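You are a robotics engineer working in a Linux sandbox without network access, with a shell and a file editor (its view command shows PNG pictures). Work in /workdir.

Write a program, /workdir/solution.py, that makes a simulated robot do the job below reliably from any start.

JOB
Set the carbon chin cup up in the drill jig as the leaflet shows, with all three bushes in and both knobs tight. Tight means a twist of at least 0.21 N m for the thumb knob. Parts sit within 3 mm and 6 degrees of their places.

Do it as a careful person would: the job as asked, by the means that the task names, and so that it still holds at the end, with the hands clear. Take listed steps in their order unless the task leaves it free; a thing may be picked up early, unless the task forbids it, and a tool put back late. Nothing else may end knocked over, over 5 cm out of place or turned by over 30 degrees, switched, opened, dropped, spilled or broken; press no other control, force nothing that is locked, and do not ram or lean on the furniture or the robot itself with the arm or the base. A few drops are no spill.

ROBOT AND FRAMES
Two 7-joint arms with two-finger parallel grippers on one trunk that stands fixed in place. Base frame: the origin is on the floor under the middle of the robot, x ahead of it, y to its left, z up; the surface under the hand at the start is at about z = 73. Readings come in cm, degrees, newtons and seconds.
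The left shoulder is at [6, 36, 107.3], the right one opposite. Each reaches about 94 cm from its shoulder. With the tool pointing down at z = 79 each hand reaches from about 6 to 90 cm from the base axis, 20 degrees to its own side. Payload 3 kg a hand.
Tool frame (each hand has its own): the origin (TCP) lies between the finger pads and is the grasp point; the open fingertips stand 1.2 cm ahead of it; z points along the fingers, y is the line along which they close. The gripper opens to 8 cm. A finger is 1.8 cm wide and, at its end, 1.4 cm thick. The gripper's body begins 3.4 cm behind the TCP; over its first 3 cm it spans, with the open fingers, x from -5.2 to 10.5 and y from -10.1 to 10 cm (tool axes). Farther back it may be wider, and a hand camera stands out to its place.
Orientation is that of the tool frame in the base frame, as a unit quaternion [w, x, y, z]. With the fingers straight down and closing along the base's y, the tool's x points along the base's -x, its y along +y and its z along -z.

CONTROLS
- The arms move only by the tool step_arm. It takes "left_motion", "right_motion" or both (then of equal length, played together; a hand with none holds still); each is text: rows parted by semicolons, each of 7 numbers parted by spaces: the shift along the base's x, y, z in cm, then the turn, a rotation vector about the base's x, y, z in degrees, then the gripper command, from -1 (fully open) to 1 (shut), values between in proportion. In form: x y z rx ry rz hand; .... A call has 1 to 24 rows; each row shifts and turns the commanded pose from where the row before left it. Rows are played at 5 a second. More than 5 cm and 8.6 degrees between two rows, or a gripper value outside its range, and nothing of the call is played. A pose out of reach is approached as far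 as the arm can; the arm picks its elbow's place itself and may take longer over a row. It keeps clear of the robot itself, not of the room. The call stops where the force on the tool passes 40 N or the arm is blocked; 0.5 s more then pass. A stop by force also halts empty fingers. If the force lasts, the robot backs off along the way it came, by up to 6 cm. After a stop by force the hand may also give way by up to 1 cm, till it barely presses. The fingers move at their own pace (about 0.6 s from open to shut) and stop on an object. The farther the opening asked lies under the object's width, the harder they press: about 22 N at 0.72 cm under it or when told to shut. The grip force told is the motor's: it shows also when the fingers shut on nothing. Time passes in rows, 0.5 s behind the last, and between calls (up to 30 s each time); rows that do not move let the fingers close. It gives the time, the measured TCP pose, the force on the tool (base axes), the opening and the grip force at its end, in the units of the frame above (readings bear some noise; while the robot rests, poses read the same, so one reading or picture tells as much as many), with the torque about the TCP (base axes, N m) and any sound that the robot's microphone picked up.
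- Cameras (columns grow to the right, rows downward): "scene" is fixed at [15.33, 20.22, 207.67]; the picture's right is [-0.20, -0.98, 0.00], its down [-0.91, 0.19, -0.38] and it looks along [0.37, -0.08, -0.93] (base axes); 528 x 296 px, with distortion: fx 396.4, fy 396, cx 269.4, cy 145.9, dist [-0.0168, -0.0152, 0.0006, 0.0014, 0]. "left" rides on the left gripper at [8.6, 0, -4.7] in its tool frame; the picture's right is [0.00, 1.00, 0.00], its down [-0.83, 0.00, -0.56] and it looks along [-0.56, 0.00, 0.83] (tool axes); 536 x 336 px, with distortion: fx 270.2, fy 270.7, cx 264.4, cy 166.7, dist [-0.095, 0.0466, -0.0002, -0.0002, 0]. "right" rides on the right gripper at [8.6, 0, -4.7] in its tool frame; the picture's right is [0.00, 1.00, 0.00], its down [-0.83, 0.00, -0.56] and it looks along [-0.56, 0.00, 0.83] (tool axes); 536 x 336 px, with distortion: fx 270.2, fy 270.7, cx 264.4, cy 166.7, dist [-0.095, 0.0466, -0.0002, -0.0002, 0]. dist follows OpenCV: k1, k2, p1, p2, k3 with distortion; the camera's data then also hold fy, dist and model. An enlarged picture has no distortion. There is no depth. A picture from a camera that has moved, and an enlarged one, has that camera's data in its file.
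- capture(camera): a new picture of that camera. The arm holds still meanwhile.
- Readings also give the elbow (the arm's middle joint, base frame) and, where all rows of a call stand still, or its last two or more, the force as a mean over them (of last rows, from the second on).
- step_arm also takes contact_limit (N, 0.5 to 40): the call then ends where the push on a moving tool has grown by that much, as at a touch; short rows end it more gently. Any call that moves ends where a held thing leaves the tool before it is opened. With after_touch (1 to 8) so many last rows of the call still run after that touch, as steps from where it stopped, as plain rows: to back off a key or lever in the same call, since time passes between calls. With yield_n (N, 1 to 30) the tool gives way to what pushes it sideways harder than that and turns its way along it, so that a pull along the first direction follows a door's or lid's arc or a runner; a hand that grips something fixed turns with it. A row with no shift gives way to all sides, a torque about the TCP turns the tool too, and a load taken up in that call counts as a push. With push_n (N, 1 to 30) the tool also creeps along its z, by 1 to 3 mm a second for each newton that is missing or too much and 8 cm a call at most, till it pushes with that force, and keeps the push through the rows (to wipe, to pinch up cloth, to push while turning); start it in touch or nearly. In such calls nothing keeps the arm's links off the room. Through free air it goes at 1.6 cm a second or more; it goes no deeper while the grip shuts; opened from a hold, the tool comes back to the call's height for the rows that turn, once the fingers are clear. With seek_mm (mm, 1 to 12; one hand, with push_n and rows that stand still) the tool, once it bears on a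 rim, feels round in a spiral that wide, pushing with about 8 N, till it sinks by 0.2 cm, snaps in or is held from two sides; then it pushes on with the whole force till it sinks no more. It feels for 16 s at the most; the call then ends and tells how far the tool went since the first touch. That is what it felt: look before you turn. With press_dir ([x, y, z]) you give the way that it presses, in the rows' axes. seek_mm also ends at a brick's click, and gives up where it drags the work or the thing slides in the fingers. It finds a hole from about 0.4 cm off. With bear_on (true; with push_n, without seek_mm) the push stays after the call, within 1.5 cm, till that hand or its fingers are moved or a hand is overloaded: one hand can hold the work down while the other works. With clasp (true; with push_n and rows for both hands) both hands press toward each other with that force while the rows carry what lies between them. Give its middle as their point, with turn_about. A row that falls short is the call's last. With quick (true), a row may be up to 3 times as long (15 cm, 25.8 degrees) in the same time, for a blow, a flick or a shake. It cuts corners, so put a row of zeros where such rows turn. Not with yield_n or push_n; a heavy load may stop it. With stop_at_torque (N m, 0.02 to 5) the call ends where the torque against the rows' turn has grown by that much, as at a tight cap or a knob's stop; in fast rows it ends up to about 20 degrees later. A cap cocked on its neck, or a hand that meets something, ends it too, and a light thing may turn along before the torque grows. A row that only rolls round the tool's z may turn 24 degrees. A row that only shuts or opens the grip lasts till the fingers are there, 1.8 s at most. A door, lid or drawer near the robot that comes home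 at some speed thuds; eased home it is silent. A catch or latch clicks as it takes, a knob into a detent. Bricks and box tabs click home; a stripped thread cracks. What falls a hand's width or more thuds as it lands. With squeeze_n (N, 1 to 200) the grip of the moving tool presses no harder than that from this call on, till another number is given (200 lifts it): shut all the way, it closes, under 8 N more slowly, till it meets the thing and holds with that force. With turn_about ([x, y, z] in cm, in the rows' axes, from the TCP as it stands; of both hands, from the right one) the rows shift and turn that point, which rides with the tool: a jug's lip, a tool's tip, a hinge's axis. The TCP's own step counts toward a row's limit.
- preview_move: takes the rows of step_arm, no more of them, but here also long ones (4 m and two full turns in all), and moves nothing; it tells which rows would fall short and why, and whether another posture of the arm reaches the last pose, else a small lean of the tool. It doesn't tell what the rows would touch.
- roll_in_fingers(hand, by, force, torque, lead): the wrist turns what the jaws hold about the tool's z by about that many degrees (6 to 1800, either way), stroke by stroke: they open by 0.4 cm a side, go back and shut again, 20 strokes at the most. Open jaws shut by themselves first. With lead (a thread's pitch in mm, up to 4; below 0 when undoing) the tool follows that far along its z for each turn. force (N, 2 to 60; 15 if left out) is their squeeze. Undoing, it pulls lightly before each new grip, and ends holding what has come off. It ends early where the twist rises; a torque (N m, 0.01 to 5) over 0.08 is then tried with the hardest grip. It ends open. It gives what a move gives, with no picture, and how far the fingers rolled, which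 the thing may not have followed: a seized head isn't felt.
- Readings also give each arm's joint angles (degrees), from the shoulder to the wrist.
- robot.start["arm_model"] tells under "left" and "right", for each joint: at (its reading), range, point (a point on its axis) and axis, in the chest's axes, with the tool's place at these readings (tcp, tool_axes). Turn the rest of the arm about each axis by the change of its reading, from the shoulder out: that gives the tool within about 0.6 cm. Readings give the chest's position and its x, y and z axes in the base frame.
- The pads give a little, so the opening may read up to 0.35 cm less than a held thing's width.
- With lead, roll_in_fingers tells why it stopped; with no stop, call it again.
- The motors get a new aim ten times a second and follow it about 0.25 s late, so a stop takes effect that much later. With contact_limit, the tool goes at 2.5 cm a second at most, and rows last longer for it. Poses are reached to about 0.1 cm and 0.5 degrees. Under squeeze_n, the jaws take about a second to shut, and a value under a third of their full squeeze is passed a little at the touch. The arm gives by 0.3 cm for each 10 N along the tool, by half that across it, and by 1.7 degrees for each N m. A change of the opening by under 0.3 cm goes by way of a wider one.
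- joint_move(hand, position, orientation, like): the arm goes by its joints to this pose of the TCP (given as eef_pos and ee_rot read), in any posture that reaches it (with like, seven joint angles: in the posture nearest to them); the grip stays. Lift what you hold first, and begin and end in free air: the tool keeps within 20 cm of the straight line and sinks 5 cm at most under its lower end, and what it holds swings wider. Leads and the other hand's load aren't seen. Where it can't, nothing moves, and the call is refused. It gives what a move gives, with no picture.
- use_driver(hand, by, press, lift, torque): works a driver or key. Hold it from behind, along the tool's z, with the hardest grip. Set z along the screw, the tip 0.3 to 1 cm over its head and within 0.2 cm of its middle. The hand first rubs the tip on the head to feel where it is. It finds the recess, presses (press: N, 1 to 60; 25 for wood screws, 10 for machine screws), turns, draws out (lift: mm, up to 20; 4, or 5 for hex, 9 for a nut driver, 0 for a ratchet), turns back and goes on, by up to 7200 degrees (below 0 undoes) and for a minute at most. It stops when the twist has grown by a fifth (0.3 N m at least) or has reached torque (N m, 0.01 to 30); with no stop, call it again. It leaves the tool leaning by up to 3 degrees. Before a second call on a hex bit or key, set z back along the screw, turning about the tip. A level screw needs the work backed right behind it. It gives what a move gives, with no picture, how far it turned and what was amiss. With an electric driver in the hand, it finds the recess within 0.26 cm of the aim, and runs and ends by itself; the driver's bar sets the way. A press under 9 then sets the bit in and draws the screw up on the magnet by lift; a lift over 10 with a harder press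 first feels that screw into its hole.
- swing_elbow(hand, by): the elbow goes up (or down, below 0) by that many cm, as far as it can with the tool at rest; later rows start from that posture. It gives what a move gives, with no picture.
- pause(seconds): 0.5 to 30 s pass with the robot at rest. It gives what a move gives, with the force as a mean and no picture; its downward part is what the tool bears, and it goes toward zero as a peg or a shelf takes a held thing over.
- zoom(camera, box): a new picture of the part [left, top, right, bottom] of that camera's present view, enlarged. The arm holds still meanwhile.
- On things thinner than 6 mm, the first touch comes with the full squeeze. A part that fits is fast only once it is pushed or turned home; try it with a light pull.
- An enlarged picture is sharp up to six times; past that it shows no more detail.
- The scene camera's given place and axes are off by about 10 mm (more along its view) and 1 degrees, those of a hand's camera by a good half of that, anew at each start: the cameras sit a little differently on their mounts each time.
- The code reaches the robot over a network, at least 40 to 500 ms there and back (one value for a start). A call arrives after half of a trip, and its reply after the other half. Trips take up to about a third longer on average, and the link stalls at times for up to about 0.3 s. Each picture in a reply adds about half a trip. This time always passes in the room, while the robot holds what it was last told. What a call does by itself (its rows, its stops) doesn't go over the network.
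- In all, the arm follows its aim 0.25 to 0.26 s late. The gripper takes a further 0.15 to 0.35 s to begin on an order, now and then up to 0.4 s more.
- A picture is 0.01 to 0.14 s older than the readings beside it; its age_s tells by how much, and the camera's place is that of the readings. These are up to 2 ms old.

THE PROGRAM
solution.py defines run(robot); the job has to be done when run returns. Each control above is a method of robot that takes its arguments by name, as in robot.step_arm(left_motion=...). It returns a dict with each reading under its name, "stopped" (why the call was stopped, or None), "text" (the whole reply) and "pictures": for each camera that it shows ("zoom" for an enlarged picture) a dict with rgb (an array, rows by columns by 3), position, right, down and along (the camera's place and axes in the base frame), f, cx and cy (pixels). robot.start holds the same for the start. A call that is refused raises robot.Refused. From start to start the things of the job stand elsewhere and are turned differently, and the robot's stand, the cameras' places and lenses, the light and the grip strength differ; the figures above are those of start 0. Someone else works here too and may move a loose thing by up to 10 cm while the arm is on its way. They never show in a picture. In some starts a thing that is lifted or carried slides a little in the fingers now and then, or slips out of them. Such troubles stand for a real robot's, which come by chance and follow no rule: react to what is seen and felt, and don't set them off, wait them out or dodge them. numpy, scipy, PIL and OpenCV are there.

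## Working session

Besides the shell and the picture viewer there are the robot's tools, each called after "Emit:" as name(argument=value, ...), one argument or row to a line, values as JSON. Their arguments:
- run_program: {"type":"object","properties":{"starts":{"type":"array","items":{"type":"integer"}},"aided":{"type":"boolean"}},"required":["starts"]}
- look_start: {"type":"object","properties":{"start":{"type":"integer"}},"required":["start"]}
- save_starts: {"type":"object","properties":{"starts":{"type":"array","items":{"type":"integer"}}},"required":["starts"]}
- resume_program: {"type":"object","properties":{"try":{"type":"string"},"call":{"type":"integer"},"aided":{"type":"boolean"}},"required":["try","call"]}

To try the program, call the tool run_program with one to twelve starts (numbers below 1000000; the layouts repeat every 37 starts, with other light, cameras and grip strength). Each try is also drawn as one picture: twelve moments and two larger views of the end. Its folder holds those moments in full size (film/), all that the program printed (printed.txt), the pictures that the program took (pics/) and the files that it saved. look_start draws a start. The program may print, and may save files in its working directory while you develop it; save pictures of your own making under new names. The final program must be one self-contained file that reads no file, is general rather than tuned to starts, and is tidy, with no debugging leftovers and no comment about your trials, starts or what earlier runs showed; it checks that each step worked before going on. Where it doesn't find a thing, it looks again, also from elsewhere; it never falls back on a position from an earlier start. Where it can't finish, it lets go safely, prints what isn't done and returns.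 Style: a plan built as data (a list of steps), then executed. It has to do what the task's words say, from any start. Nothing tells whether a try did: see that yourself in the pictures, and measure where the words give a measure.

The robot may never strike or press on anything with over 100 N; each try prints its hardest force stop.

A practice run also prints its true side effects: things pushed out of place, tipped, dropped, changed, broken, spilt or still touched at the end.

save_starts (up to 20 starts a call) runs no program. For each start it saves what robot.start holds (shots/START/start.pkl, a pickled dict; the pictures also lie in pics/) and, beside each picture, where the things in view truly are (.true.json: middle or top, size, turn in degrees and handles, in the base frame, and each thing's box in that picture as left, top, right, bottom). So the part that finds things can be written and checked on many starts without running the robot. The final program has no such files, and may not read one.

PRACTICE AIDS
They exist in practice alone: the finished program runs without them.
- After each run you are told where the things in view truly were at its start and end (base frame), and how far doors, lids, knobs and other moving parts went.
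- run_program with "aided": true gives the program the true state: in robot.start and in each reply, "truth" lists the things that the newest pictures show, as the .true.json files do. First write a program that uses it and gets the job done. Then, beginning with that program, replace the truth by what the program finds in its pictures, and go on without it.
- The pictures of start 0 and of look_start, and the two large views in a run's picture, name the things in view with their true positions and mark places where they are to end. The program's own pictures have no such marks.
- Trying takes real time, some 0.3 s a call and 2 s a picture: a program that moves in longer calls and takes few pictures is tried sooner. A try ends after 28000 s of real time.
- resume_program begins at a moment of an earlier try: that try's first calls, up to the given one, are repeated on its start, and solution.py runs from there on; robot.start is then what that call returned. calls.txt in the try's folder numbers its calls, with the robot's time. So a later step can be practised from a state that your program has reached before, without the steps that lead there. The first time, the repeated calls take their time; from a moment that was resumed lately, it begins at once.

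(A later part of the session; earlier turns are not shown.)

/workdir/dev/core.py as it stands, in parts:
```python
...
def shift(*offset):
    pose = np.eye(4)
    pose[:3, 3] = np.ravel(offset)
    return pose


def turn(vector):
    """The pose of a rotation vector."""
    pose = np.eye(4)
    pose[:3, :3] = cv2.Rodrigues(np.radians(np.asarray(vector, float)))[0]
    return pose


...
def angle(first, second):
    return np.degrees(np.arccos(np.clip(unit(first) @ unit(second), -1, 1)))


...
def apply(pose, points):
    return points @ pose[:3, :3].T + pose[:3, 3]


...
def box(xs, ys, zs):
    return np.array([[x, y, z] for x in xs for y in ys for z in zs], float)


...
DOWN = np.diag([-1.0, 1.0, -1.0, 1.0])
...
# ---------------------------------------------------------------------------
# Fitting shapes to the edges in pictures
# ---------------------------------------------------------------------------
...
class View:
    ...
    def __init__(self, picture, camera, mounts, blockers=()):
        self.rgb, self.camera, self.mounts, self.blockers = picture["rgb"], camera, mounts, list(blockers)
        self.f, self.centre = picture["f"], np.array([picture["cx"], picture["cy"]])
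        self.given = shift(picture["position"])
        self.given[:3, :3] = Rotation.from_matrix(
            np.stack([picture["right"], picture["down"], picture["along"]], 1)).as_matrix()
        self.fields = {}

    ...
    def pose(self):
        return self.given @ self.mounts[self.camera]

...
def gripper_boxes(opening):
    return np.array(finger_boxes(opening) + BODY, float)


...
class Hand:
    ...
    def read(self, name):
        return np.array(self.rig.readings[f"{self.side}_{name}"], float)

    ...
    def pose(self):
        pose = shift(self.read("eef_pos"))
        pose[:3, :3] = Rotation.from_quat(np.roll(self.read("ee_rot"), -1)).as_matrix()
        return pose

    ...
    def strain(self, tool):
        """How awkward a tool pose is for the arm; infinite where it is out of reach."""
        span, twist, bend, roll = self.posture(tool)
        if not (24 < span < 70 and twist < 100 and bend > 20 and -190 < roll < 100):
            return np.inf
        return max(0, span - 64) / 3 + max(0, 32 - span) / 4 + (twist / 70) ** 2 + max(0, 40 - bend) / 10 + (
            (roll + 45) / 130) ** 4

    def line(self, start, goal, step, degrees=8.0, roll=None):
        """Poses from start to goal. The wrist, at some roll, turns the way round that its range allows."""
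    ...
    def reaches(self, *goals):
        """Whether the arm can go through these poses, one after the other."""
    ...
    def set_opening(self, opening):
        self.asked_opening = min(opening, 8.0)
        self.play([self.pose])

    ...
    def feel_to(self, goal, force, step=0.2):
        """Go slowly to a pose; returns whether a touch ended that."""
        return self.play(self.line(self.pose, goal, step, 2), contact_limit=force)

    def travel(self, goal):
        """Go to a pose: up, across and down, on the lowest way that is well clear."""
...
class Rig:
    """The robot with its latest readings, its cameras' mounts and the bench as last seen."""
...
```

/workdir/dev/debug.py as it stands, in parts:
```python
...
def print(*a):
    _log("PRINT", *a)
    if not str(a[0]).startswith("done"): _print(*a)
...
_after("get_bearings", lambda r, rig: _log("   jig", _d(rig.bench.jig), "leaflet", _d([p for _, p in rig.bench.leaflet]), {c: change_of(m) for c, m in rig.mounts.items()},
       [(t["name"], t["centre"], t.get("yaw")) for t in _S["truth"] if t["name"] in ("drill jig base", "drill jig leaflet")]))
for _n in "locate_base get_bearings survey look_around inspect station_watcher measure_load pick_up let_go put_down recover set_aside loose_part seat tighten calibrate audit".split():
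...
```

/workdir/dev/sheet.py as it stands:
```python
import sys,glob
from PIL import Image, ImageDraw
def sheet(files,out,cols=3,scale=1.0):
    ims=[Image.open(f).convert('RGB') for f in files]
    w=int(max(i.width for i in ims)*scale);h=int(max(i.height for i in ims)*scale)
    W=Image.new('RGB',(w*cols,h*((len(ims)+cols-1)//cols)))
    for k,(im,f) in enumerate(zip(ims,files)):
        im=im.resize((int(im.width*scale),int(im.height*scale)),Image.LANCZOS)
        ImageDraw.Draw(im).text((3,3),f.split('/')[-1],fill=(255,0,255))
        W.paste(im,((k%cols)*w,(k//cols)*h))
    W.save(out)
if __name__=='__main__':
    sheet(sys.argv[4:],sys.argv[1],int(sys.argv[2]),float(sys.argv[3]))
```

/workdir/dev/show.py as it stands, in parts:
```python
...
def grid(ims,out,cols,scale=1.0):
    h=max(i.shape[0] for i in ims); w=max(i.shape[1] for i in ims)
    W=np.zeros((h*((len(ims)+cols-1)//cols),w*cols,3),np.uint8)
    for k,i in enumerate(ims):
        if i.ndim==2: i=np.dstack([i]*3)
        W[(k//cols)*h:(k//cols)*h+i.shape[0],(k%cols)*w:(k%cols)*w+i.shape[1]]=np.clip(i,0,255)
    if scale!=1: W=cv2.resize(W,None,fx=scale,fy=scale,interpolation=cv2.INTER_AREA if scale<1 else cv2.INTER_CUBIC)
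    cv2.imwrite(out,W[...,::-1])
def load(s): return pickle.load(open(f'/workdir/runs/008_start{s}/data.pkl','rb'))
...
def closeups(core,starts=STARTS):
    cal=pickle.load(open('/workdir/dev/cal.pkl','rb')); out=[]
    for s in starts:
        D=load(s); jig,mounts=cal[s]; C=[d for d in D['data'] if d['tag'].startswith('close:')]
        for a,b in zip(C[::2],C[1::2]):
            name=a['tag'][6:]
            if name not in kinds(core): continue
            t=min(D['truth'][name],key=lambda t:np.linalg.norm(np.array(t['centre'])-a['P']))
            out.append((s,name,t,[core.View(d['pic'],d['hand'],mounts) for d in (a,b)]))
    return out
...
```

```bash
cd /workdir; cut -c1-260 runs/009_start1/log.txt | head -90; cat runs/009_start1/calls.txt | cut -c1-250 | tail -30
```

```text
[    0.0 #   0] > get_bearings
[    0.0 #   0]   > locate_base
[    0.0 #   0]     > travel right T([ 52. -52. 101.] yaw=0 lean=[ 0. -0.])
[    2.5 #   1]         . step_arm {'right_motion': 9} T([ 51.79 -52.1  100.8 ] yaw=0 lean=[ 0. -0.]) w=7.99 F=[ 0.4 -1.1 -0.5] M=[-0.01 -0.03  0.  ] q=[ -5  -6 -14 136  -2  50 -18] 
[    2.5 #   1]     > travel left T([ 55.  20. 112.] yaw=0 lean=[ 0. 10.])
[    5.2 #   2]         . step_arm {'left_motion': 10} T([ 55.06  20.05 111.93] yaw=-0 lean=[ 0. 10.]) w=7.99 F=[-0.7  0.1 -0.6] M=[ 0.    0.02 -0.01] q=[ 14  -1   4 111   3  80  16] 
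[    5.2 #   3]       . zoom {'camera': 'left', 'box': [0.0, 0.0, 536.0, 336.0]}
[    5.2 #   3]   < locate_base P([64.36 -4.8  73.14] yaw=88.2 tilt=0) cpu=3.6
[    5.2 #   4]   > travel left T([56.44 -6.93 98.02] yaw=15 lean=[-0.  0.])
[   13.1 #   5]       . step_arm {'left_motion': 15} T([56.39 -7.   98.08] yaw=15 lean=[-0.  0.]) w=7.99 F=[-0.7 -0.1 -0.5] M=[ 0.03  0.03 -0.02] q=[29 25 13 98 -6 58 59] 
[   13.1 #   6]     . zoom {'camera': 'left', 'box': [108.9, 68.2, 429.2, 269.0]}
[   13.1 #   7]   > travel left T([61.52 -0.75 99.06] yaw=-55 lean=[8. 5.])
[   16.7 #   8]       . step_arm {'left_motion': 12} T([61.48 -0.83 99.1 ] yaw=-55 lean=[7. 5.]) w=7.99 F=[-0.4 -0.2  0.6] M=[-0.03  0.03 -0.04] q=[ 19  31  20  86 -13  73 -13] 
[   16.7 #   9]     . zoom {'camera': 'left', 'box': [108.7, 65.7, 430.1, 267.1]}
[   16.7 #  10]   > travel left T([62.98 10.81 92.95] yaw=-85 lean=[-24.  -2.])
[   20.8 #  11]       . step_arm {'left_motion': 14} T([62.99 10.89 92.88] yaw=-85 lean=[-24.  -2.]) w=7.99 F=[-0.3  0.3  0.1] M=[-0.02  0.04  0.02] q=[-10  23  32 118  18  33 -80] 
[   20.8 #  12]     . zoom {'camera': 'left', 'box': [106.8, 68.7, 427.8, 269.9]}
[   20.8 #  13]   > travel left T([67.15  2.9  98.02] yaw=-110 lean=[ 0. -0.])
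[   24.6 #  14]       . step_arm {'left_motion': 13} T([67.08  3.05 98.11] yaw=-110 lean=[-0.  0.]) w=7.99 F=[ 0.6  0.  -0.5] M=[-0.02  0.01  0.01] q=[  8  33  25  89 -15  62 -73] 
[   24.6 #  15]     . zoom {'camera': 'left', 'box': [109.0, 66.9, 429.1, 267.6]}
[   24.6 #  15]   > travel left T([ 52.  52. 101.] yaw=0 lean=[ 0. -0.])
[   29.1 #  16]       . step_arm {'left_motion': 19} T([ 53.11  48.86 100.91] yaw=-7 lean=[-0. -0.]) w=7.99 F=[-0.3 -0.4 -0.7] M=[ 0.03  0.05 -0.01] q=[-18  -6   2 135   1  51 -23] STOP stopped in row 18 (left hand): the force on the tool passed its limit at 4
[   29.1 #  16]   ! travel: the left arm was stopped on its way
[   29.1 #  16] ! get_bearings: the left arm was stopped on its way
[   29.1 #  16] PRINT finding the jig: the left arm was stopped on its way
[   29.1 #  16] > recover the left arm was stopped on its way
[   29.1 #  16] > get_bearings
[   29.1 #  16]   > locate_base
[   29.1 #  16]     > travel left T([ 55.  20. 112.] yaw=0 lean=[ 0. 10.])
[   32.8 #  17]         . step_arm {'left_motion': 15} T([ 55.05  19.77 112.06] yaw=0 lean=[-0. 10.]) w=7.99 F=[0.5 0.1 0.1] M=[ 0.01 -0.01  0.  ] q=[ -3  -1  20 111   4  80  16] 
[   32.8 #  18]       . zoom {'camera': 'left', 'box': [0.0, 0.0, 536.0, 336.0]}
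[   32.8 #  18]   < locate_base P([63.61 -3.81 74.54] yaw=89.6 tilt=0) cpu=3.3
[   32.8 #  19]   > travel left T([55.7  -5.98 99.43] yaw=15 lean=[-0.  0.])
[   40.1 #  20]       . step_arm {'left_motion': 15} T([55.71 -5.79 99.38] yaw=15 lean=[-0.  0.]) w=7.99 F=[ 0.  -0.4 -0.3] M=[ 0.06  0.03 -0.01] q=[ 15  24  29 100 -13  59  63] 
[   40.1 #  21]     . zoom {'camera': 'left', 'box': [105.7, 66.8, 427.9, 268.7]}
[   40.1 #  22]   > travel left T([48.15 -1.18 94.35] yaw=-10 lean=[ -4. -23.])
[   43.9 #  23]       . step_arm {'left_motion': 13} T([48.02 -1.15 94.1 ] yaw=-9 lean=[ -4. -24.]) w=7.99 F=[-0.1 -1.1  0.8] M=[0.02 0.   0.  ] q=[ 14   9  26 135 -45  22  70] 
[   43.9 #  24]     . zoom {'camera': 'left', 'box': [106.6, 69.3, 428.2, 271.0]}
[   43.9 #  25]   > travel left T([ 60.75   0.22 100.46] yaw=-55 lean=[8. 5.])
[   48.4 #  26]       . step_arm {'left_motion': 16} T([ 60.67   0.36 100.68] yaw=-55 lean=[8. 5.]) w=7.99 F=[ 0.2 -0.5  0. ] M=[-0.03 -0.01 -0.01] q=[ 10  30  30  89 -18  75 -11] 
[   48.4 #  27]     . zoom {'camera': 'left', 'box': [108.4, 68.9, 426.9, 268.6]}
[   48.4 #  28]   > travel left T([62.14 11.8  94.35] yaw=-85 lean=[-24.  -2.])
[   52.3 #  29]       . step_arm {'left_motion': 14} T([62.07 11.64 94.3 ] yaw=-85 lean=[-24.  -2.]) w=7.99 F=[-0.6  0.  -0.3] M=[0.04 0.03 0.01] q=[-22  22  44 121  12  34 -76] 
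[   52.3 #  30]     . zoom {'camera': 'left', 'box': [108.2, 66.4, 431.3, 268.9]}
[   52.3 #  31]   > travel left T([66.36  3.91 99.43] yaw=-110 lean=[ 0. -0.])
[   56.1 #  32]       . step_arm {'left_motion': 13} T([66.43  4.12 99.43] yaw=-109 lean=[ 0. -0.]) w=7.99 F=[ 0.6 -0.2  0.9] M=[0.   0.   0.01] q=[ -1  32  35  91 -20  63 -70] 
[   56.1 #  33]     . zoom {'camera': 'left', 'box': [107.0, 68.8, 427.1, 269.5]}
[   56.1 #  33]   > travel left T([ 52.  52. 101.] yaw=0 lean=[ 0. -0.])
[   60.0 #  34]       . step_arm {'left_motion': 16} T([ 52.97  48.91 101.17] yaw=-7 lean=[ 0. -0.]) w=7.99 F=[ 1.5 -4.1  1. ] M=[ 0.32  0.02 -0.03] q=[-29  -6  14 135   2  51 -24] STOP stopped in row 15 (left hand): the force on the tool passed its limit at 4
[   60.0 #  34]   ! travel: the left arm was stopped on its way
[   60.0 #  34] ! get_bearings: the left arm was stopped on its way
[   60.0 #  34] PRINT finding the jig: the left arm was stopped on its way
[   60.0 #  34] > recover the left arm was stopped on its way
[   60.0 #  34] > get_bearings
[   60.0 #  34]   > locate_base
[   60.0 #  34]     > travel left T([ 55.  20. 112.] yaw=0 lean=[ 0. 10.])
[   63.7 #  35]         . step_arm {'left_motion': 15} T([ 55.01  20.12 111.87] yaw=0 lean=[-0. 10.]) w=7.99 F=[-0.3  0.5  0.2] M=[ 0.    0.   -0.03] q=[-14  -2  30 112   4  79  15] 
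[   63.7 #  36]       . zoom {'camera': 'left', 'box': [0.0, 0.0, 536.0, 336.0]}
[   63.7 #  36]   < locate_base P([63.6 -3.8 74.5] yaw=89.6 tilt=0) cpu=3.3
[   63.7 #  37]   > travel left T([55.7  -5.97 99.38] yaw=15 lean=[-0.  0.])
[   70.8 #  38]       . step_arm {'left_motion': 14} T([55.55 -6.06 99.62] yaw=15 lean=[0. 0.]) w=7.99 F=[ 0.5 -0.4  0.4] M=[0. 0. 0.] q=[  8  26  37 100 -18  60  67] 
[   70.8 #  39]     . zoom {'camera': 'left', 'box': [108.9, 68.6, 427.1, 268.1]}
[   70.8 #  40]   > travel left T([48.15 -1.17 94.31] yaw=-10 lean=[ -4. -23.])
[   74.6 #  41]       . step_arm {'left_motion': 13} T([48.3  -1.36 94.17] yaw=-9 lean=[ -4. -23.]) w=7.99 F=[-0.2 -0.4  0. ] M=[-0.03  0.03  0.  ] q=[  6  10  35 134 -47  23  71] 
[   74.6 #  42]     . zoom {'camera': 'left', 'box': [108.2, 67.0, 432.0, 269.9]}
[   74.6 #  43]   > travel left T([ 60.74   0.23 100.42] yaw=-55 lean=[8. 5.])
[   79.0 #  44]       . step_arm {'left_motion': 16} T([ 60.62   0.41 100.45] yaw=-55 lean=[8. 5.]) w=7.99 F=[-0.9 -0.5  0. ] M=[0. 0. 0.] q=[  2  33  41  89 -24  76  -8] 
[   79.0 #  45]     . zoom {'camera': 'left', 'box': [108.7, 69.7, 428.7, 270.3]}
[   79.0 #  46]   > travel left T([62.14 11.81 94.31] yaw=-85 lean=[-24.  -2.])
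[   83.0 #  47]       . step_arm {'left_motion': 14} T([62.11 11.64 94.31] yaw=-84 lean=[-24.  -3.]) w=7.99 F=[ 0.   0.1 -0.7] M=[-0.01  0.    0.  ] q=[-36  30  58 121  -6  32 -64] 
[   83.0 #  48]     . zoom {'camera': 'left', 'box': [105.4, 65.9, 428.3, 268.3]}
[   83.0 #  49]   > travel left T([66.36  3.92 99.38] yaw=-110 lean=[ 0. -0.])
[   86.8 #  50]       . step_arm {'left_motion': 13} T([66.5   4.01 99.35] yaw=-110 lean=[ 0. -0.]) w=7.99 F=[-0.2 -0.8  0. ] M=[ 0.01 -0.02  0.  ] q=[ -9  37  47  90 -29  66 -66] 
[   86.8 #  51]     . zoom {'camera': 'left', 'box': [106.9, 68.3, 427.8, 269.4]}
[   86.8 #  51]   > travel left T([ 52.  52. 101.] yaw=0 lean=[ 0. -0.])
[   90.8 #  52]       . step_arm {'left_motion': 16} T([ 52.74  48.89 101.31] yaw=-7 lean=[-0.  0.]) w=7.99 F=[ 1.9 -4.8 -0.7] M=[ 0.07  0.07 -0.15] q=[-50  -8  34 135   6  52 -26] STOP stopped in row 15 (left hand): the force on the tool passed its limit at 4
[   90.8 #  52]   ! travel: the left arm was stopped on its way
[   90.8 #  52] ! get_bearings: the left arm was stopped on its way
[   90.8 #  52] PRINT finding the jig: the left arm was stopped on its way
[   90.8 #  52] > recover the left arm was stopped on its way
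[   90.8 #  52] > travel left T([ 52.  52. 101.] yaw=0 lean=[ 0. -0.])
[   92.0 #  53]     . step_arm {'left_motion': 3} T([ 52.83  48.99 101.21] yaw=-5 lean=[1. 1.]) w=7.99 F=[ 3.  -6.  -1.2] M=[ 0.23  0.14 -0.22] q=[-49  -7  34 135   4  52 -24] STOP stopped in row 2 (left hand): the force on the tool passed its limit at 49 N (t
[   92.0 #  53] ! travel: the left arm was stopped on its way
[   92.0 #  53] PRINT left hand clear: the left arm was stopped on its way
[   92.0 #  53] > recover the left arm was stopped on its way
[   92.0 #  53] > travel left T([ 52.  52. 101.] yaw=0 lean=[ 0. -0.])
[   93.1 #  54]     . step_arm {'left_motion': 3} T([ 52.91  49.04 101.22] yaw=-4 lean=[1. 1.]) w=7.99 F=[ 2.  -3.1  0.3] M=[ 0.21  0.06 -0.1 ] q=[-49  -7  34 135   4  52 -22] STOP stopped in row 2 (left hand): the force on the tool passed its limit at 40 N (t
[   93.1 #  54] ! travel: the left arm was stopped on its way
[   93.1 #  54] PRINT left hand clear: the left arm was stopped on its way
[   93.1 #  54] > recover the left arm was stopped on its way
25 44.5 s preview_move
26 48.4 s step_arm
27 48.5 s zoom
28 48.8 s preview_move
29 52.3 s step_arm
30 52.5 s zoom
31 52.8 s preview_move
32 56.1 s step_arm
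33 56.3 s zoom
34 60.0 s step_arm
35 63.7 s step_arm
36 63.9 s zoom
37 67.3 s preview_move
38 70.8 s step_arm
39 71.0 s zoom
40 71.3 s preview_move
41 74.6 s step_arm
42 74.8 s zoom
43 75.1 s preview_move
44 79.0 s step_arm
45 79.2 s zoom
46 79.5 s preview_move
47 83.0 s step_arm
48 83.2 s zoom
49 83.5 s preview_move
50 86.8 s step_arm
51 87.0 s zoom
52 90.8 s step_arm
53 92.0 s step_arm
54 93.1 s step_arm
```

View /workdir/runs/009_start1/film.png

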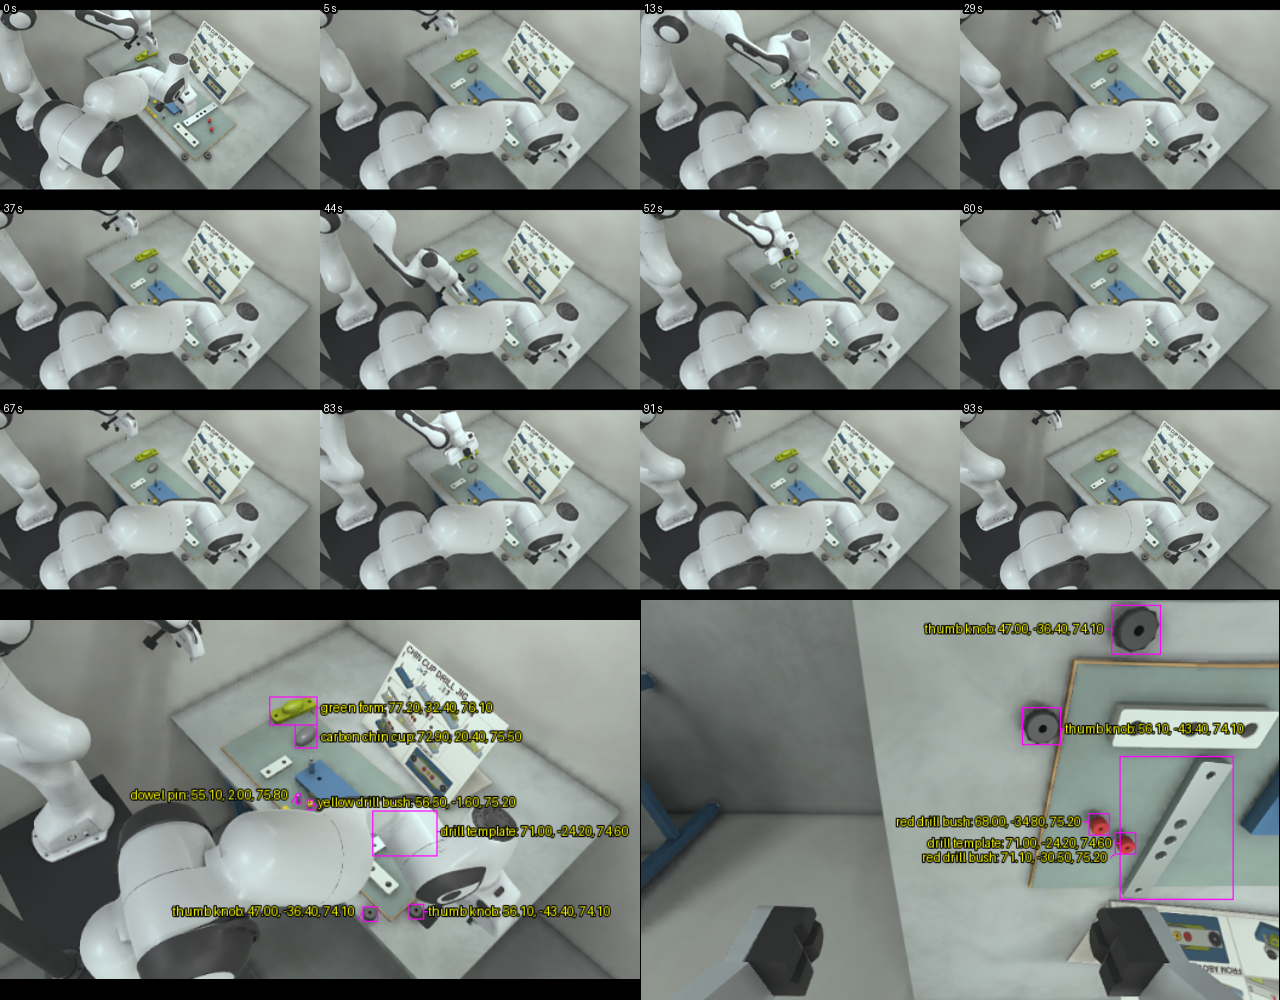

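```bash
cd /workdir; ls shots/0 shots/0/pics; python dev/sheet.py pics/a.png 4 0.72 $(for i in $(seq 0 19); do echo shots/$i/pics/*scene.png; done); ls runs/009_start1 runs/009_start1/film
```

```text
shots/0:
pics
start.pkl

shots/0/pics:
000_left.json
000_left.png
000_left.true.json
000_right.json
000_right.png
000_right.true.json
000_scene.json
000_scene.png
000_scene.true.json
runs/009_start1:
calls.txt
dump
film
film.png
log.txt
pics
printed.txt
solution.py

runs/009_start1/film:
00_0s.png
01_5s.png
02_13s.png
03_29s.png
04_37s.png
05_44s.png
06_52s.png
07_60s.png
08_67s.png
09_83s.png
10_91s.png
11_93s.png
```

View /workdir/pics/a.png

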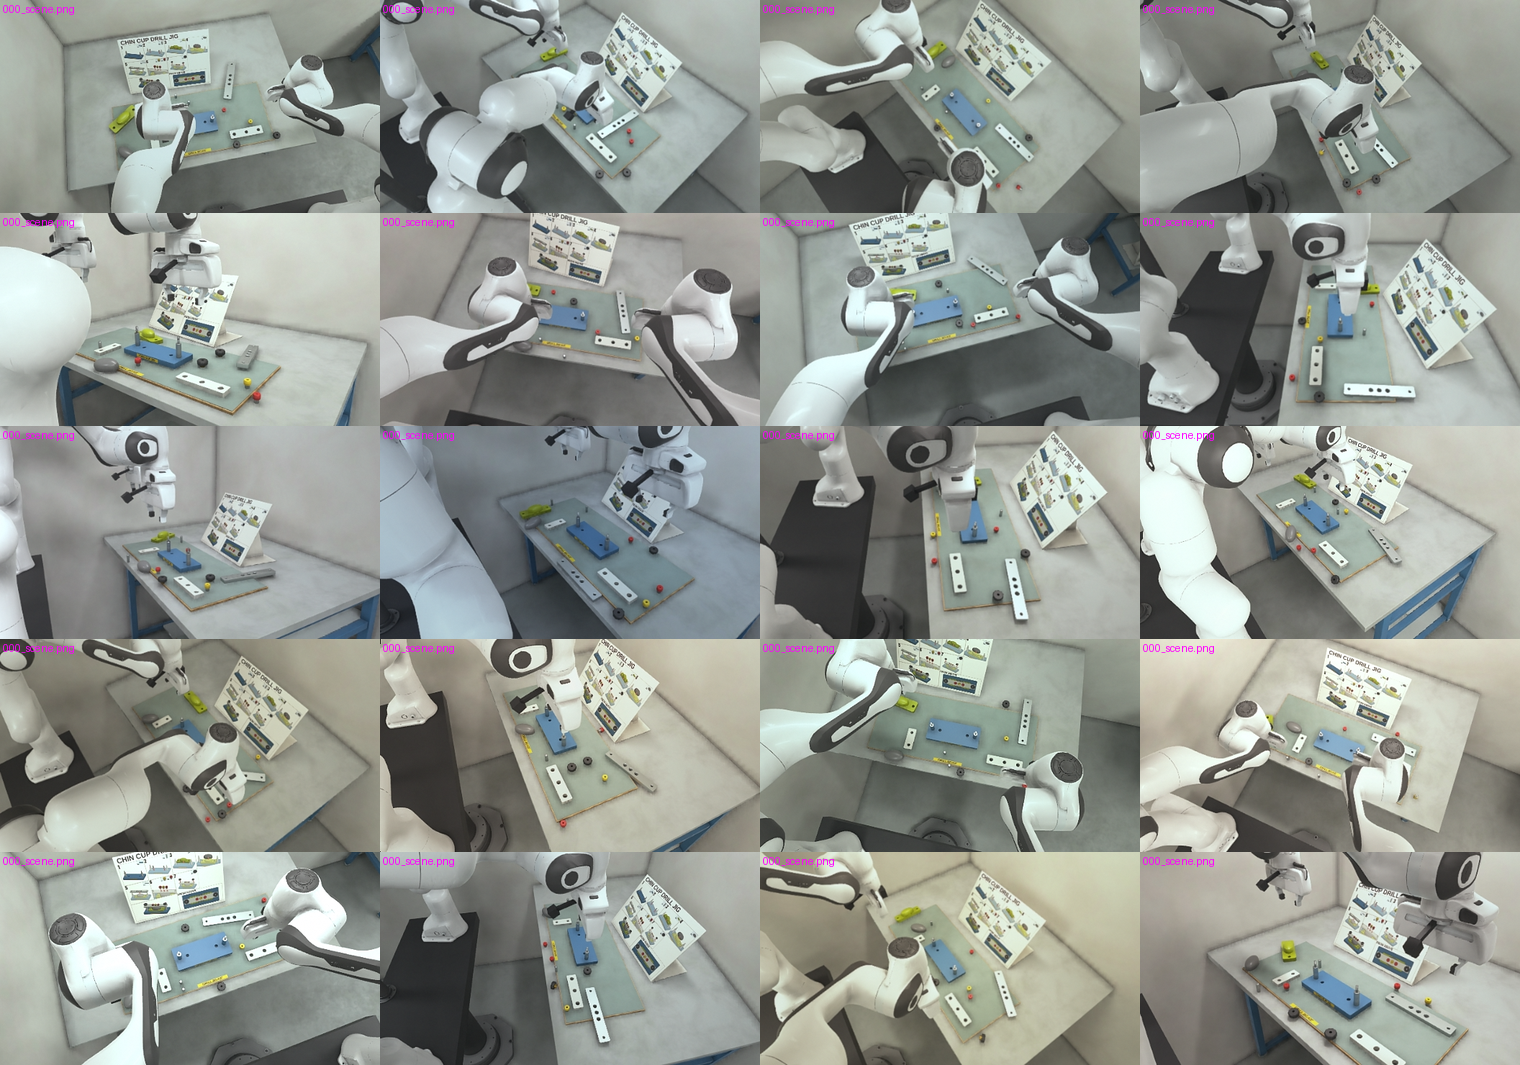

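```bash
cd /workdir; cat > dev/v4.py <<'EOF'
import sys,pickle,json,numpy as np,cv2; sys.path.insert(0,'/workdir/dev')
from show import *
ims=[]
for s in [0,1,5,6,8,9,11,14,15,16,18,19]:
    st=pickle.load(open(f'/workdir/shots/{s}/start.pkl','rb')); p=st['pictures']['scene']
    T=json.load(open(f'/workdir/shots/{s}/pics/000_scene.true.json'))
    T=T if isinstance(T,list) else T.get('things',T)
    b=[t for t in T if t['name']=='drill jig base']
    if not b: print(s,'nobase'); continue
    c=np.array(b[0]['centre']); 
    r=0.4; jy,jx=np.mgrid[-55:30:r,75:-85:-r]
    P=np.dstack([c[0]-jy,c[1]+jx,np.full_like(jx,73)])-np.array(p['position'])
    z=P@np.array(p['along']); u=p['cx']+p['f']*(P@np.array(p['right']))/z; v=p['cy']+p['f']*(P@np.array(p['down']))/z
    im=cv2.remap(p['rgb'],u.astype('f4'),v.astype('f4'),cv2.INTER_LINEAR)
    for x in (54,60): cv2.line(im,(int((75-x)/r),0),(int((75-x)/r),400),(255,0,0),1)
    for y in (-36.5,-45,19.5): cv2.line(im,(0,int((y+55)/r)),(600,int((y+55)/r)),(255,0,0),1)
    cv2.putText(im,str(s),(5,15),0,0.5,(255,255,0),1); ims.append(im)
grid(ims,'/workdir/pics/a.png',3,1.2)
EOF
python dev/v4.py
```

```text
(no output)
```

View /workdir/pics/a.png

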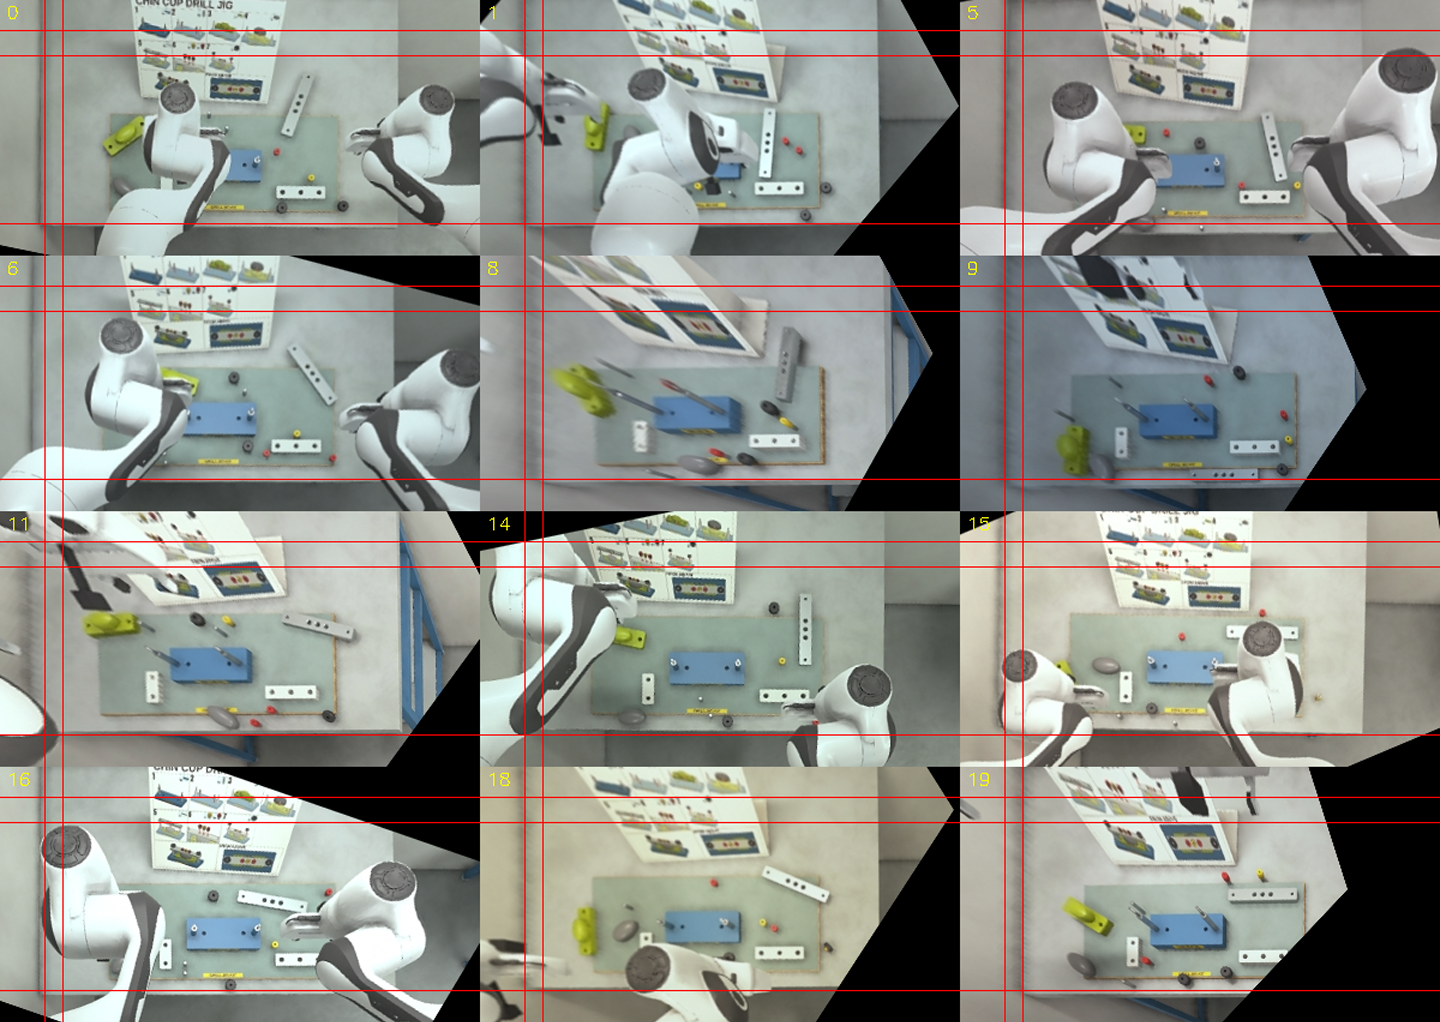

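```bash
cd /workdir; python - <<'EOF'
import pickle
st=pickle.load(open('shots/1/start.pkl','rb'))
for s in ('left','right'):
    m=st['arm_model'][s]
    for j in m['joints']: print(s,j)
    print({k:v for k,v in m.items() if k!='joints'})
EOF
cat > dev/e7.py <<'EOF'


def run(robot):
    rig = Rig(robot); hand = rig.hands[1]
    for opening in (3.2,):
        hand.set_opening(opening)
        for yaw, leans in ((0, (0, -10, -20, -25, -30, -35, -40)), (150, (10, 20, 30, 40, 45, 50, 55, 60, 65))):
            for lean in leans:
                def at(z): return shift(76, -52, z) @ turn(yaw * Z) @ turn(lean * Y) @ DOWN
                if not hand.reaches(at(82), at(74)):
                    print(yaw, lean, "no reach"); continue
                hand.travel(at(82))
                guess = -min(apply(at(0), box(*s))[:, 2].min() for s in gripper_boxes(opening))
                hand.feel_to(at(73 + guess + 0.5), 3, 0.5)
                t = hand.feel_to(at(73 + guess - 2), 2, 0.05)
                print(yaw, lean, t, "model %.2f" % guess, "real %.2f" % (hand.pose[2, 3] - 73), "lean %.1f" % angle(hand.pose[:3, 2], -Z), hand.read("contact_force"), hand.read("moment"), hand.read("joint angles").round(), "strain %.1f" % hand.strain(hand.pose))
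EOF
cat dev/core.py dev/e7.py > solution.py
```

```text
Traceback (most recent call last):
  File "<stdin>", line 5, in <module>
KeyError: 'joints'
```

Emit:
run_program(
  starts=[1],
  aided=true,
)

```text
start 1: the program ran to its end; ended at 168 s after 68 calls; force stops 0; side effects: none; picture: runs/010_start1/film.png
truly, at the start (base frame, cm): dowel pin middle [55.1, 2.0, 75.8], turned 57.0 degrees; dowel pin middle [53.8, -12.6, 75.8], turned -36.0 degrees; green form middle [77.2, 32.4, 76.1], turned 171.0 degrees; carbon chin cup middle [72.9, 20.4, 75.5], turned -168.0 degrees; drill template middle [71.0, -24.2, 74.6], turned 175.0 degrees; red drill bush middle [71.1, -30.5, 75.2], turned 124.0 degrees; yellow drill bush middle [56.5, -1.6, 75.2], turned 89.0 degrees; red drill bush middle [68.0, -34.8, 75.2], turned -46.0 degrees; thumb knob middle [56.1, -43.4, 74.1], turned 117.0 degrees; thumb knob middle [47.0, -36.4, 74.1], turned 16.0 degrees; drill jig base middle [64.3, -3.0, 78.7], turned -90.0 degrees; drill jig kit board middle [65.8, -3.0, 74.2], turned -90.0 degrees
truly, at the end (base frame, cm): dowel pin middle [55.1, 2.0, 75.8], turned 57.0 degrees; green form middle [77.2, 32.4, 76.1], turned 171.0 degrees; carbon chin cup middle [72.9, 20.4, 75.5], turned -168.0 degrees; drill template middle [71.0, -24.2, 74.6], turned 175.0 degrees; yellow drill bush middle [56.5, -1.6, 75.2], turned 89.0 degrees; thumb knob middle [56.1, -43.4, 74.1], turned 117.0 degrees; drill jig base middle [64.3, -3.0, 78.7], turned -90.0 degrees; drill jig kit board middle [65.8, -3.0, 74.2], turned -90.0 degrees
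0 0 True model 1.20 real 1.22 lean 0.1 [-0.4 -0.2  1. ] [-0.02 -0.04  0.02] [-10.  57.  -4.  80.   5.  43. -16.] strain 0.1
0 -10 True model 1.34 real 1.37 lean 10.2 [ 0.6 -0.2  0.1] [0.03 0.   0.01] [-12.  54.  -2.  90.   8.  26. -19.] strain 1.4
0 -20 True model 1.44 real 1.47 lean 19.9 [0.8 0.2 0.5] [-0.04  0.    0.01] [-15.  52.   3.  97.  10.  11. -24.] strain inf
0 -25 True model 1.48 real 1.51 lean 25.0 [0.1 0.  1.2] [-0.02  0.    0.01] [-19.  53.   7.  99.  12.   4. -27.] strain inf
0 -30 True model 1.53 real 1.50 lean 29.8 [ 1.2 -0.2  0.2] [-0.02  0.   -0.02] [-23.  54.  12. 102.  11.  -3. -30.] strain inf
0 -35 True model 2.57 real 1.52 lean 35.1 [-0.4  0.6  0.4] [ 0.01  0.   -0.03] [-28.  56.  17. 103.  10. -11. -32.] strain inf
0 -40 True model 3.60 real 2.42 lean 40.2 [0.4 0.2 0.7] [-0.02  0.02  0.  ] [-32.  58.  22. 104.   6. -17. -33.] strain inf
150 10 True model 1.34 real 1.37 lean 9.9 [-0.5  0.2  0.5] [-0.02  0.    0.01] [ -34.   58.   25.   88.  -43.   34. -137.] strain 1.8
150 20 True model 1.44 real 1.46 lean 20.2 [-0.1 -0.9  0.2] [ 0.04  0.02 -0.01] [ -29.   55.   16.   93.  -53.   20. -124.] strain inf
150 30 True model 1.50 real 1.52 lean 30.0 [-0.1  1.3  0.5] [ 0.01 -0.03  0.03] [ -19.   54.    2.   94.  -68.    8. -102.] strain inf
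150 40 True model 1.51 real 1.51 lean 39.9 [ 0.1 -0.7 -0.4] [-0.01  0.03 -0.04] [  -8.   55.  -12.   88. -106.    2.  -57.] strain inf
150 45 True model 1.50 real 1.50 lean 45.1 [ 0.6 -0.4 -0.2] [ 0.02 -0.03 -0.01] [ -11.   55.   -6.   87. -124.   10.  -41.] strain inf
150 50 True model 1.48 real 1.47 lean 49.9 [-0.7  0.1  0.1] [-0.02  0.    0.01] [ -12.   54.   -2.   90. -135.   16.  -32.] strain inf
150 55 True model 1.82 real 1.71 lean 55.2 [-0.3  0.1  1. ] [0.02 0.08 0.  ] [ -12.   53.   -0.   92. -143.   24.  -24.] strain inf
150 60 True model 2.39 real 2.27 lean 60.0 [-0.1  0.1  0.7] [-0.01  0.01 -0.01] [ -12.   52.    0.   96. -147.   30.  -20.] strain inf
150 65 True model 2.94 real 2.81 lean 65.0 [-0.1 -1.   1.3] [ 0.05  0.02 -0.02] [ -11.   51.   -0.   98. -150.   37.  -17.] strain inf
```

```bash
cd /workdir; python - <<'EOF'
import pickle
st=pickle.load(open('shots/1/start.pkl','rb'))
m=st['arm_model']['left']
print(str(m)[:1800])
EOF
python - <<'EOF'
import cProfile,pstats,sys,runpy
sys.argv=['x','11']
cProfile.run("runpy.run_path('/workdir/dev/t_plan.py',run_name='__main__')",'/tmp/p')
pstats.Stats('/tmp/p').sort_stats('cumtime').print_stats(22)
EOF
```

```text
{'at': [16.48, 12.95, 5.11, 109.15, -1.35, 57.96, 22.2], 'range': [[-164.0, 164.0], [-99.0, 99.0], [-164.0, 164.0], [6.0, 174.0], [-164.0, 164.0], [-33.0, 179.0], [-209.0, 119.0]], 'point': [[6.0, 36.0, 0.0], [6.0, 36.0, 0.0], [12.79, 33.99, 30.8], [20.26, 31.01, 28.95], [54.53, 17.25, 15.57], [54.53, 17.25, 15.57], [62.68, 13.93, 4.87]], 'axis': [[0.0, 0.0, -1.0], [0.2837, 0.9589, 0.0], [-0.2149, 0.0636, -0.9746], [0.3659, 0.9304, -0.02], [-0.7849, 0.32, 0.5306], [0.3776, 0.926, 0.0], [0.0, 0.0, 1.0]], 'slides': [False, False, False, False, False, False, False], 'tcp': [62.67, 13.93, -5.13], 'tool_axes':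 [[-1.0, -0.0004, 0.0], [-0.0004, 1.0, 0.0], [0.0, 0.0, -1.0]]}
start 11 [64.3  7.  74. ]
  left dowel pin into the base       left  cost 1.92 from [74.5  3.3 75.7] tilt 0 yaw -165 lean 6 -> [64.3 13.4 74.7] yaw -60 lean 6  cpu 10.0
  right dowel pin into the base      left  cost 1.29 from [76.3 26.5 75.8] tilt 0 yaw -90 lean 6 -> [64.3  0.6 74.7] yaw -135 lean 6  cpu 5.8
  form over the pins                 left  cost 1.54 from [77.5 38.8 76.1] tilt 0 yaw -85 lean 6 -> [64.3  7.  76.1] yaw -90 lean 6  cpu 0.8
  chin cup on the form               right cost 3.20 from [48.3  4.3 75.2] tilt 12 yaw 52 lean 11 -> [64.3  7.  77.7] yaw 90 lean 12  cpu 1.9
  template on the posts              right cost 1.55 from [ 77.  -26.7  74.6] tilt 0 yaw 76 lean 0 -> [64.3  7.  81. ] yaw 90 lean 0  cpu 0.5
  left red bush into the template    left  cost 2.44 from [46.4 -6.  74.2] tilt 0 yaw -45 lean 6 -> [64.3  9.7 81. ] yaw -75 lean 6  cpu 15.6
  yellow bush into the template      left  cost 4.06 from [77.8  0.9 75.2] tilt 0 yaw -45 lean 6 -> [64.3  7.  81. ] yaw -120 lean 6  cpu 11.9
  right red bush into the template   left  cost 1.93 from [ 50.  -12.2  75.2] tilt 0 yaw -90 lean 6 -> [64.3  4.3 81. ] yaw -75 lean 6  cpu 13.6
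  left knob on its stud              left  cost 1.88 from [78.6 10.8 75.1] tilt 0 yaw -29 lean 6 -> [64.3 16.8 82.9] yaw -126 lean 6  cpu 3.2
  right knob on its stud             left  cost 3.52 from [ 48.7 -29.5  74.4] tilt 49 yaw 179 lean 25 -> [64.3 -2.8 82.9] yaw -126 lean 24  cpu 3.4
Mon Dec 21 17:24:53 2026    /tmp/p

         12318231 function calls (12138579 primitive calls) in 84.884 seconds

   Ordered by: cumulative time
   List reduced from 2412 to 22 due to restriction <22>

   ncalls  tottime  percall  cumtime  percall filename:lineno(function)
    404/1    0.015    0.000   84.887   84.887 {built-in method builtins.exec}
        1    0.004    0.004   84.887   84.887 <string>:1(<module>)
        1    0.000    0.000   84.883   84.883 <frozen runpy>:269(run_path)
        1    0.000    0.000   84.872   84.872 <frozen runpy>:91(_run_module_code)
        1    0.000    0.000   84.872   84.872 <frozen runpy>:65(_run_code)
        1    0.007    0.007   84.872   84.872 /workdir/dev/t_plan.py:1(<module>)
    88/87    0.000    0.000   69.132    0.795 {built-in method builtins.next}
       20    0.001    0.000   69.129    3.456 /workdir/dev/core.py:1177(next_moves)
       10    0.046    0.005   68.583    6.858 /workdir/dev/core.py:1140(carries)
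     1157    0.202    0.000   66.292    0.057 /workdir/dev/core.py:1124(best)
    12850   15.509    0.001   40.743    0.003 /workdir/dev/core.py:864(clearance)
172350/9126    0.289    0.000   26.516    0.003 {built-in method builtins.sorted}
    19293    0.090    0.000   22.830    0.001 /workdir/dev/core.py:1128(<genexpr>)
    18136    0.188    0.000   22.739    0.001 /workdir/dev/core.py:937(strain)
    18136    2.705    0.000   22.533    0.001 /workdir/dev/core.py:925(posture)
       10    0.002    0.000   13.862    1.386 /workdir/dev/core.py:817(search)
   414670    3.760    0.000    9.472    0.000 /workdir/dev/core.py:18(length)
       40    0.006    0.000    9.435    0.236 /workdir/dev/core.py:799(judge)
       80    0.107    0.001    8.975    0.112 /workdir/dev/core.py:545(fit)
   121940    8.801    0.000    8.801    0.000 /workdir/dev/core.py:70(apply)
   303132    2.643    0.000    7.513    0.000 /workdir/dev/core.py:22(unit)
```

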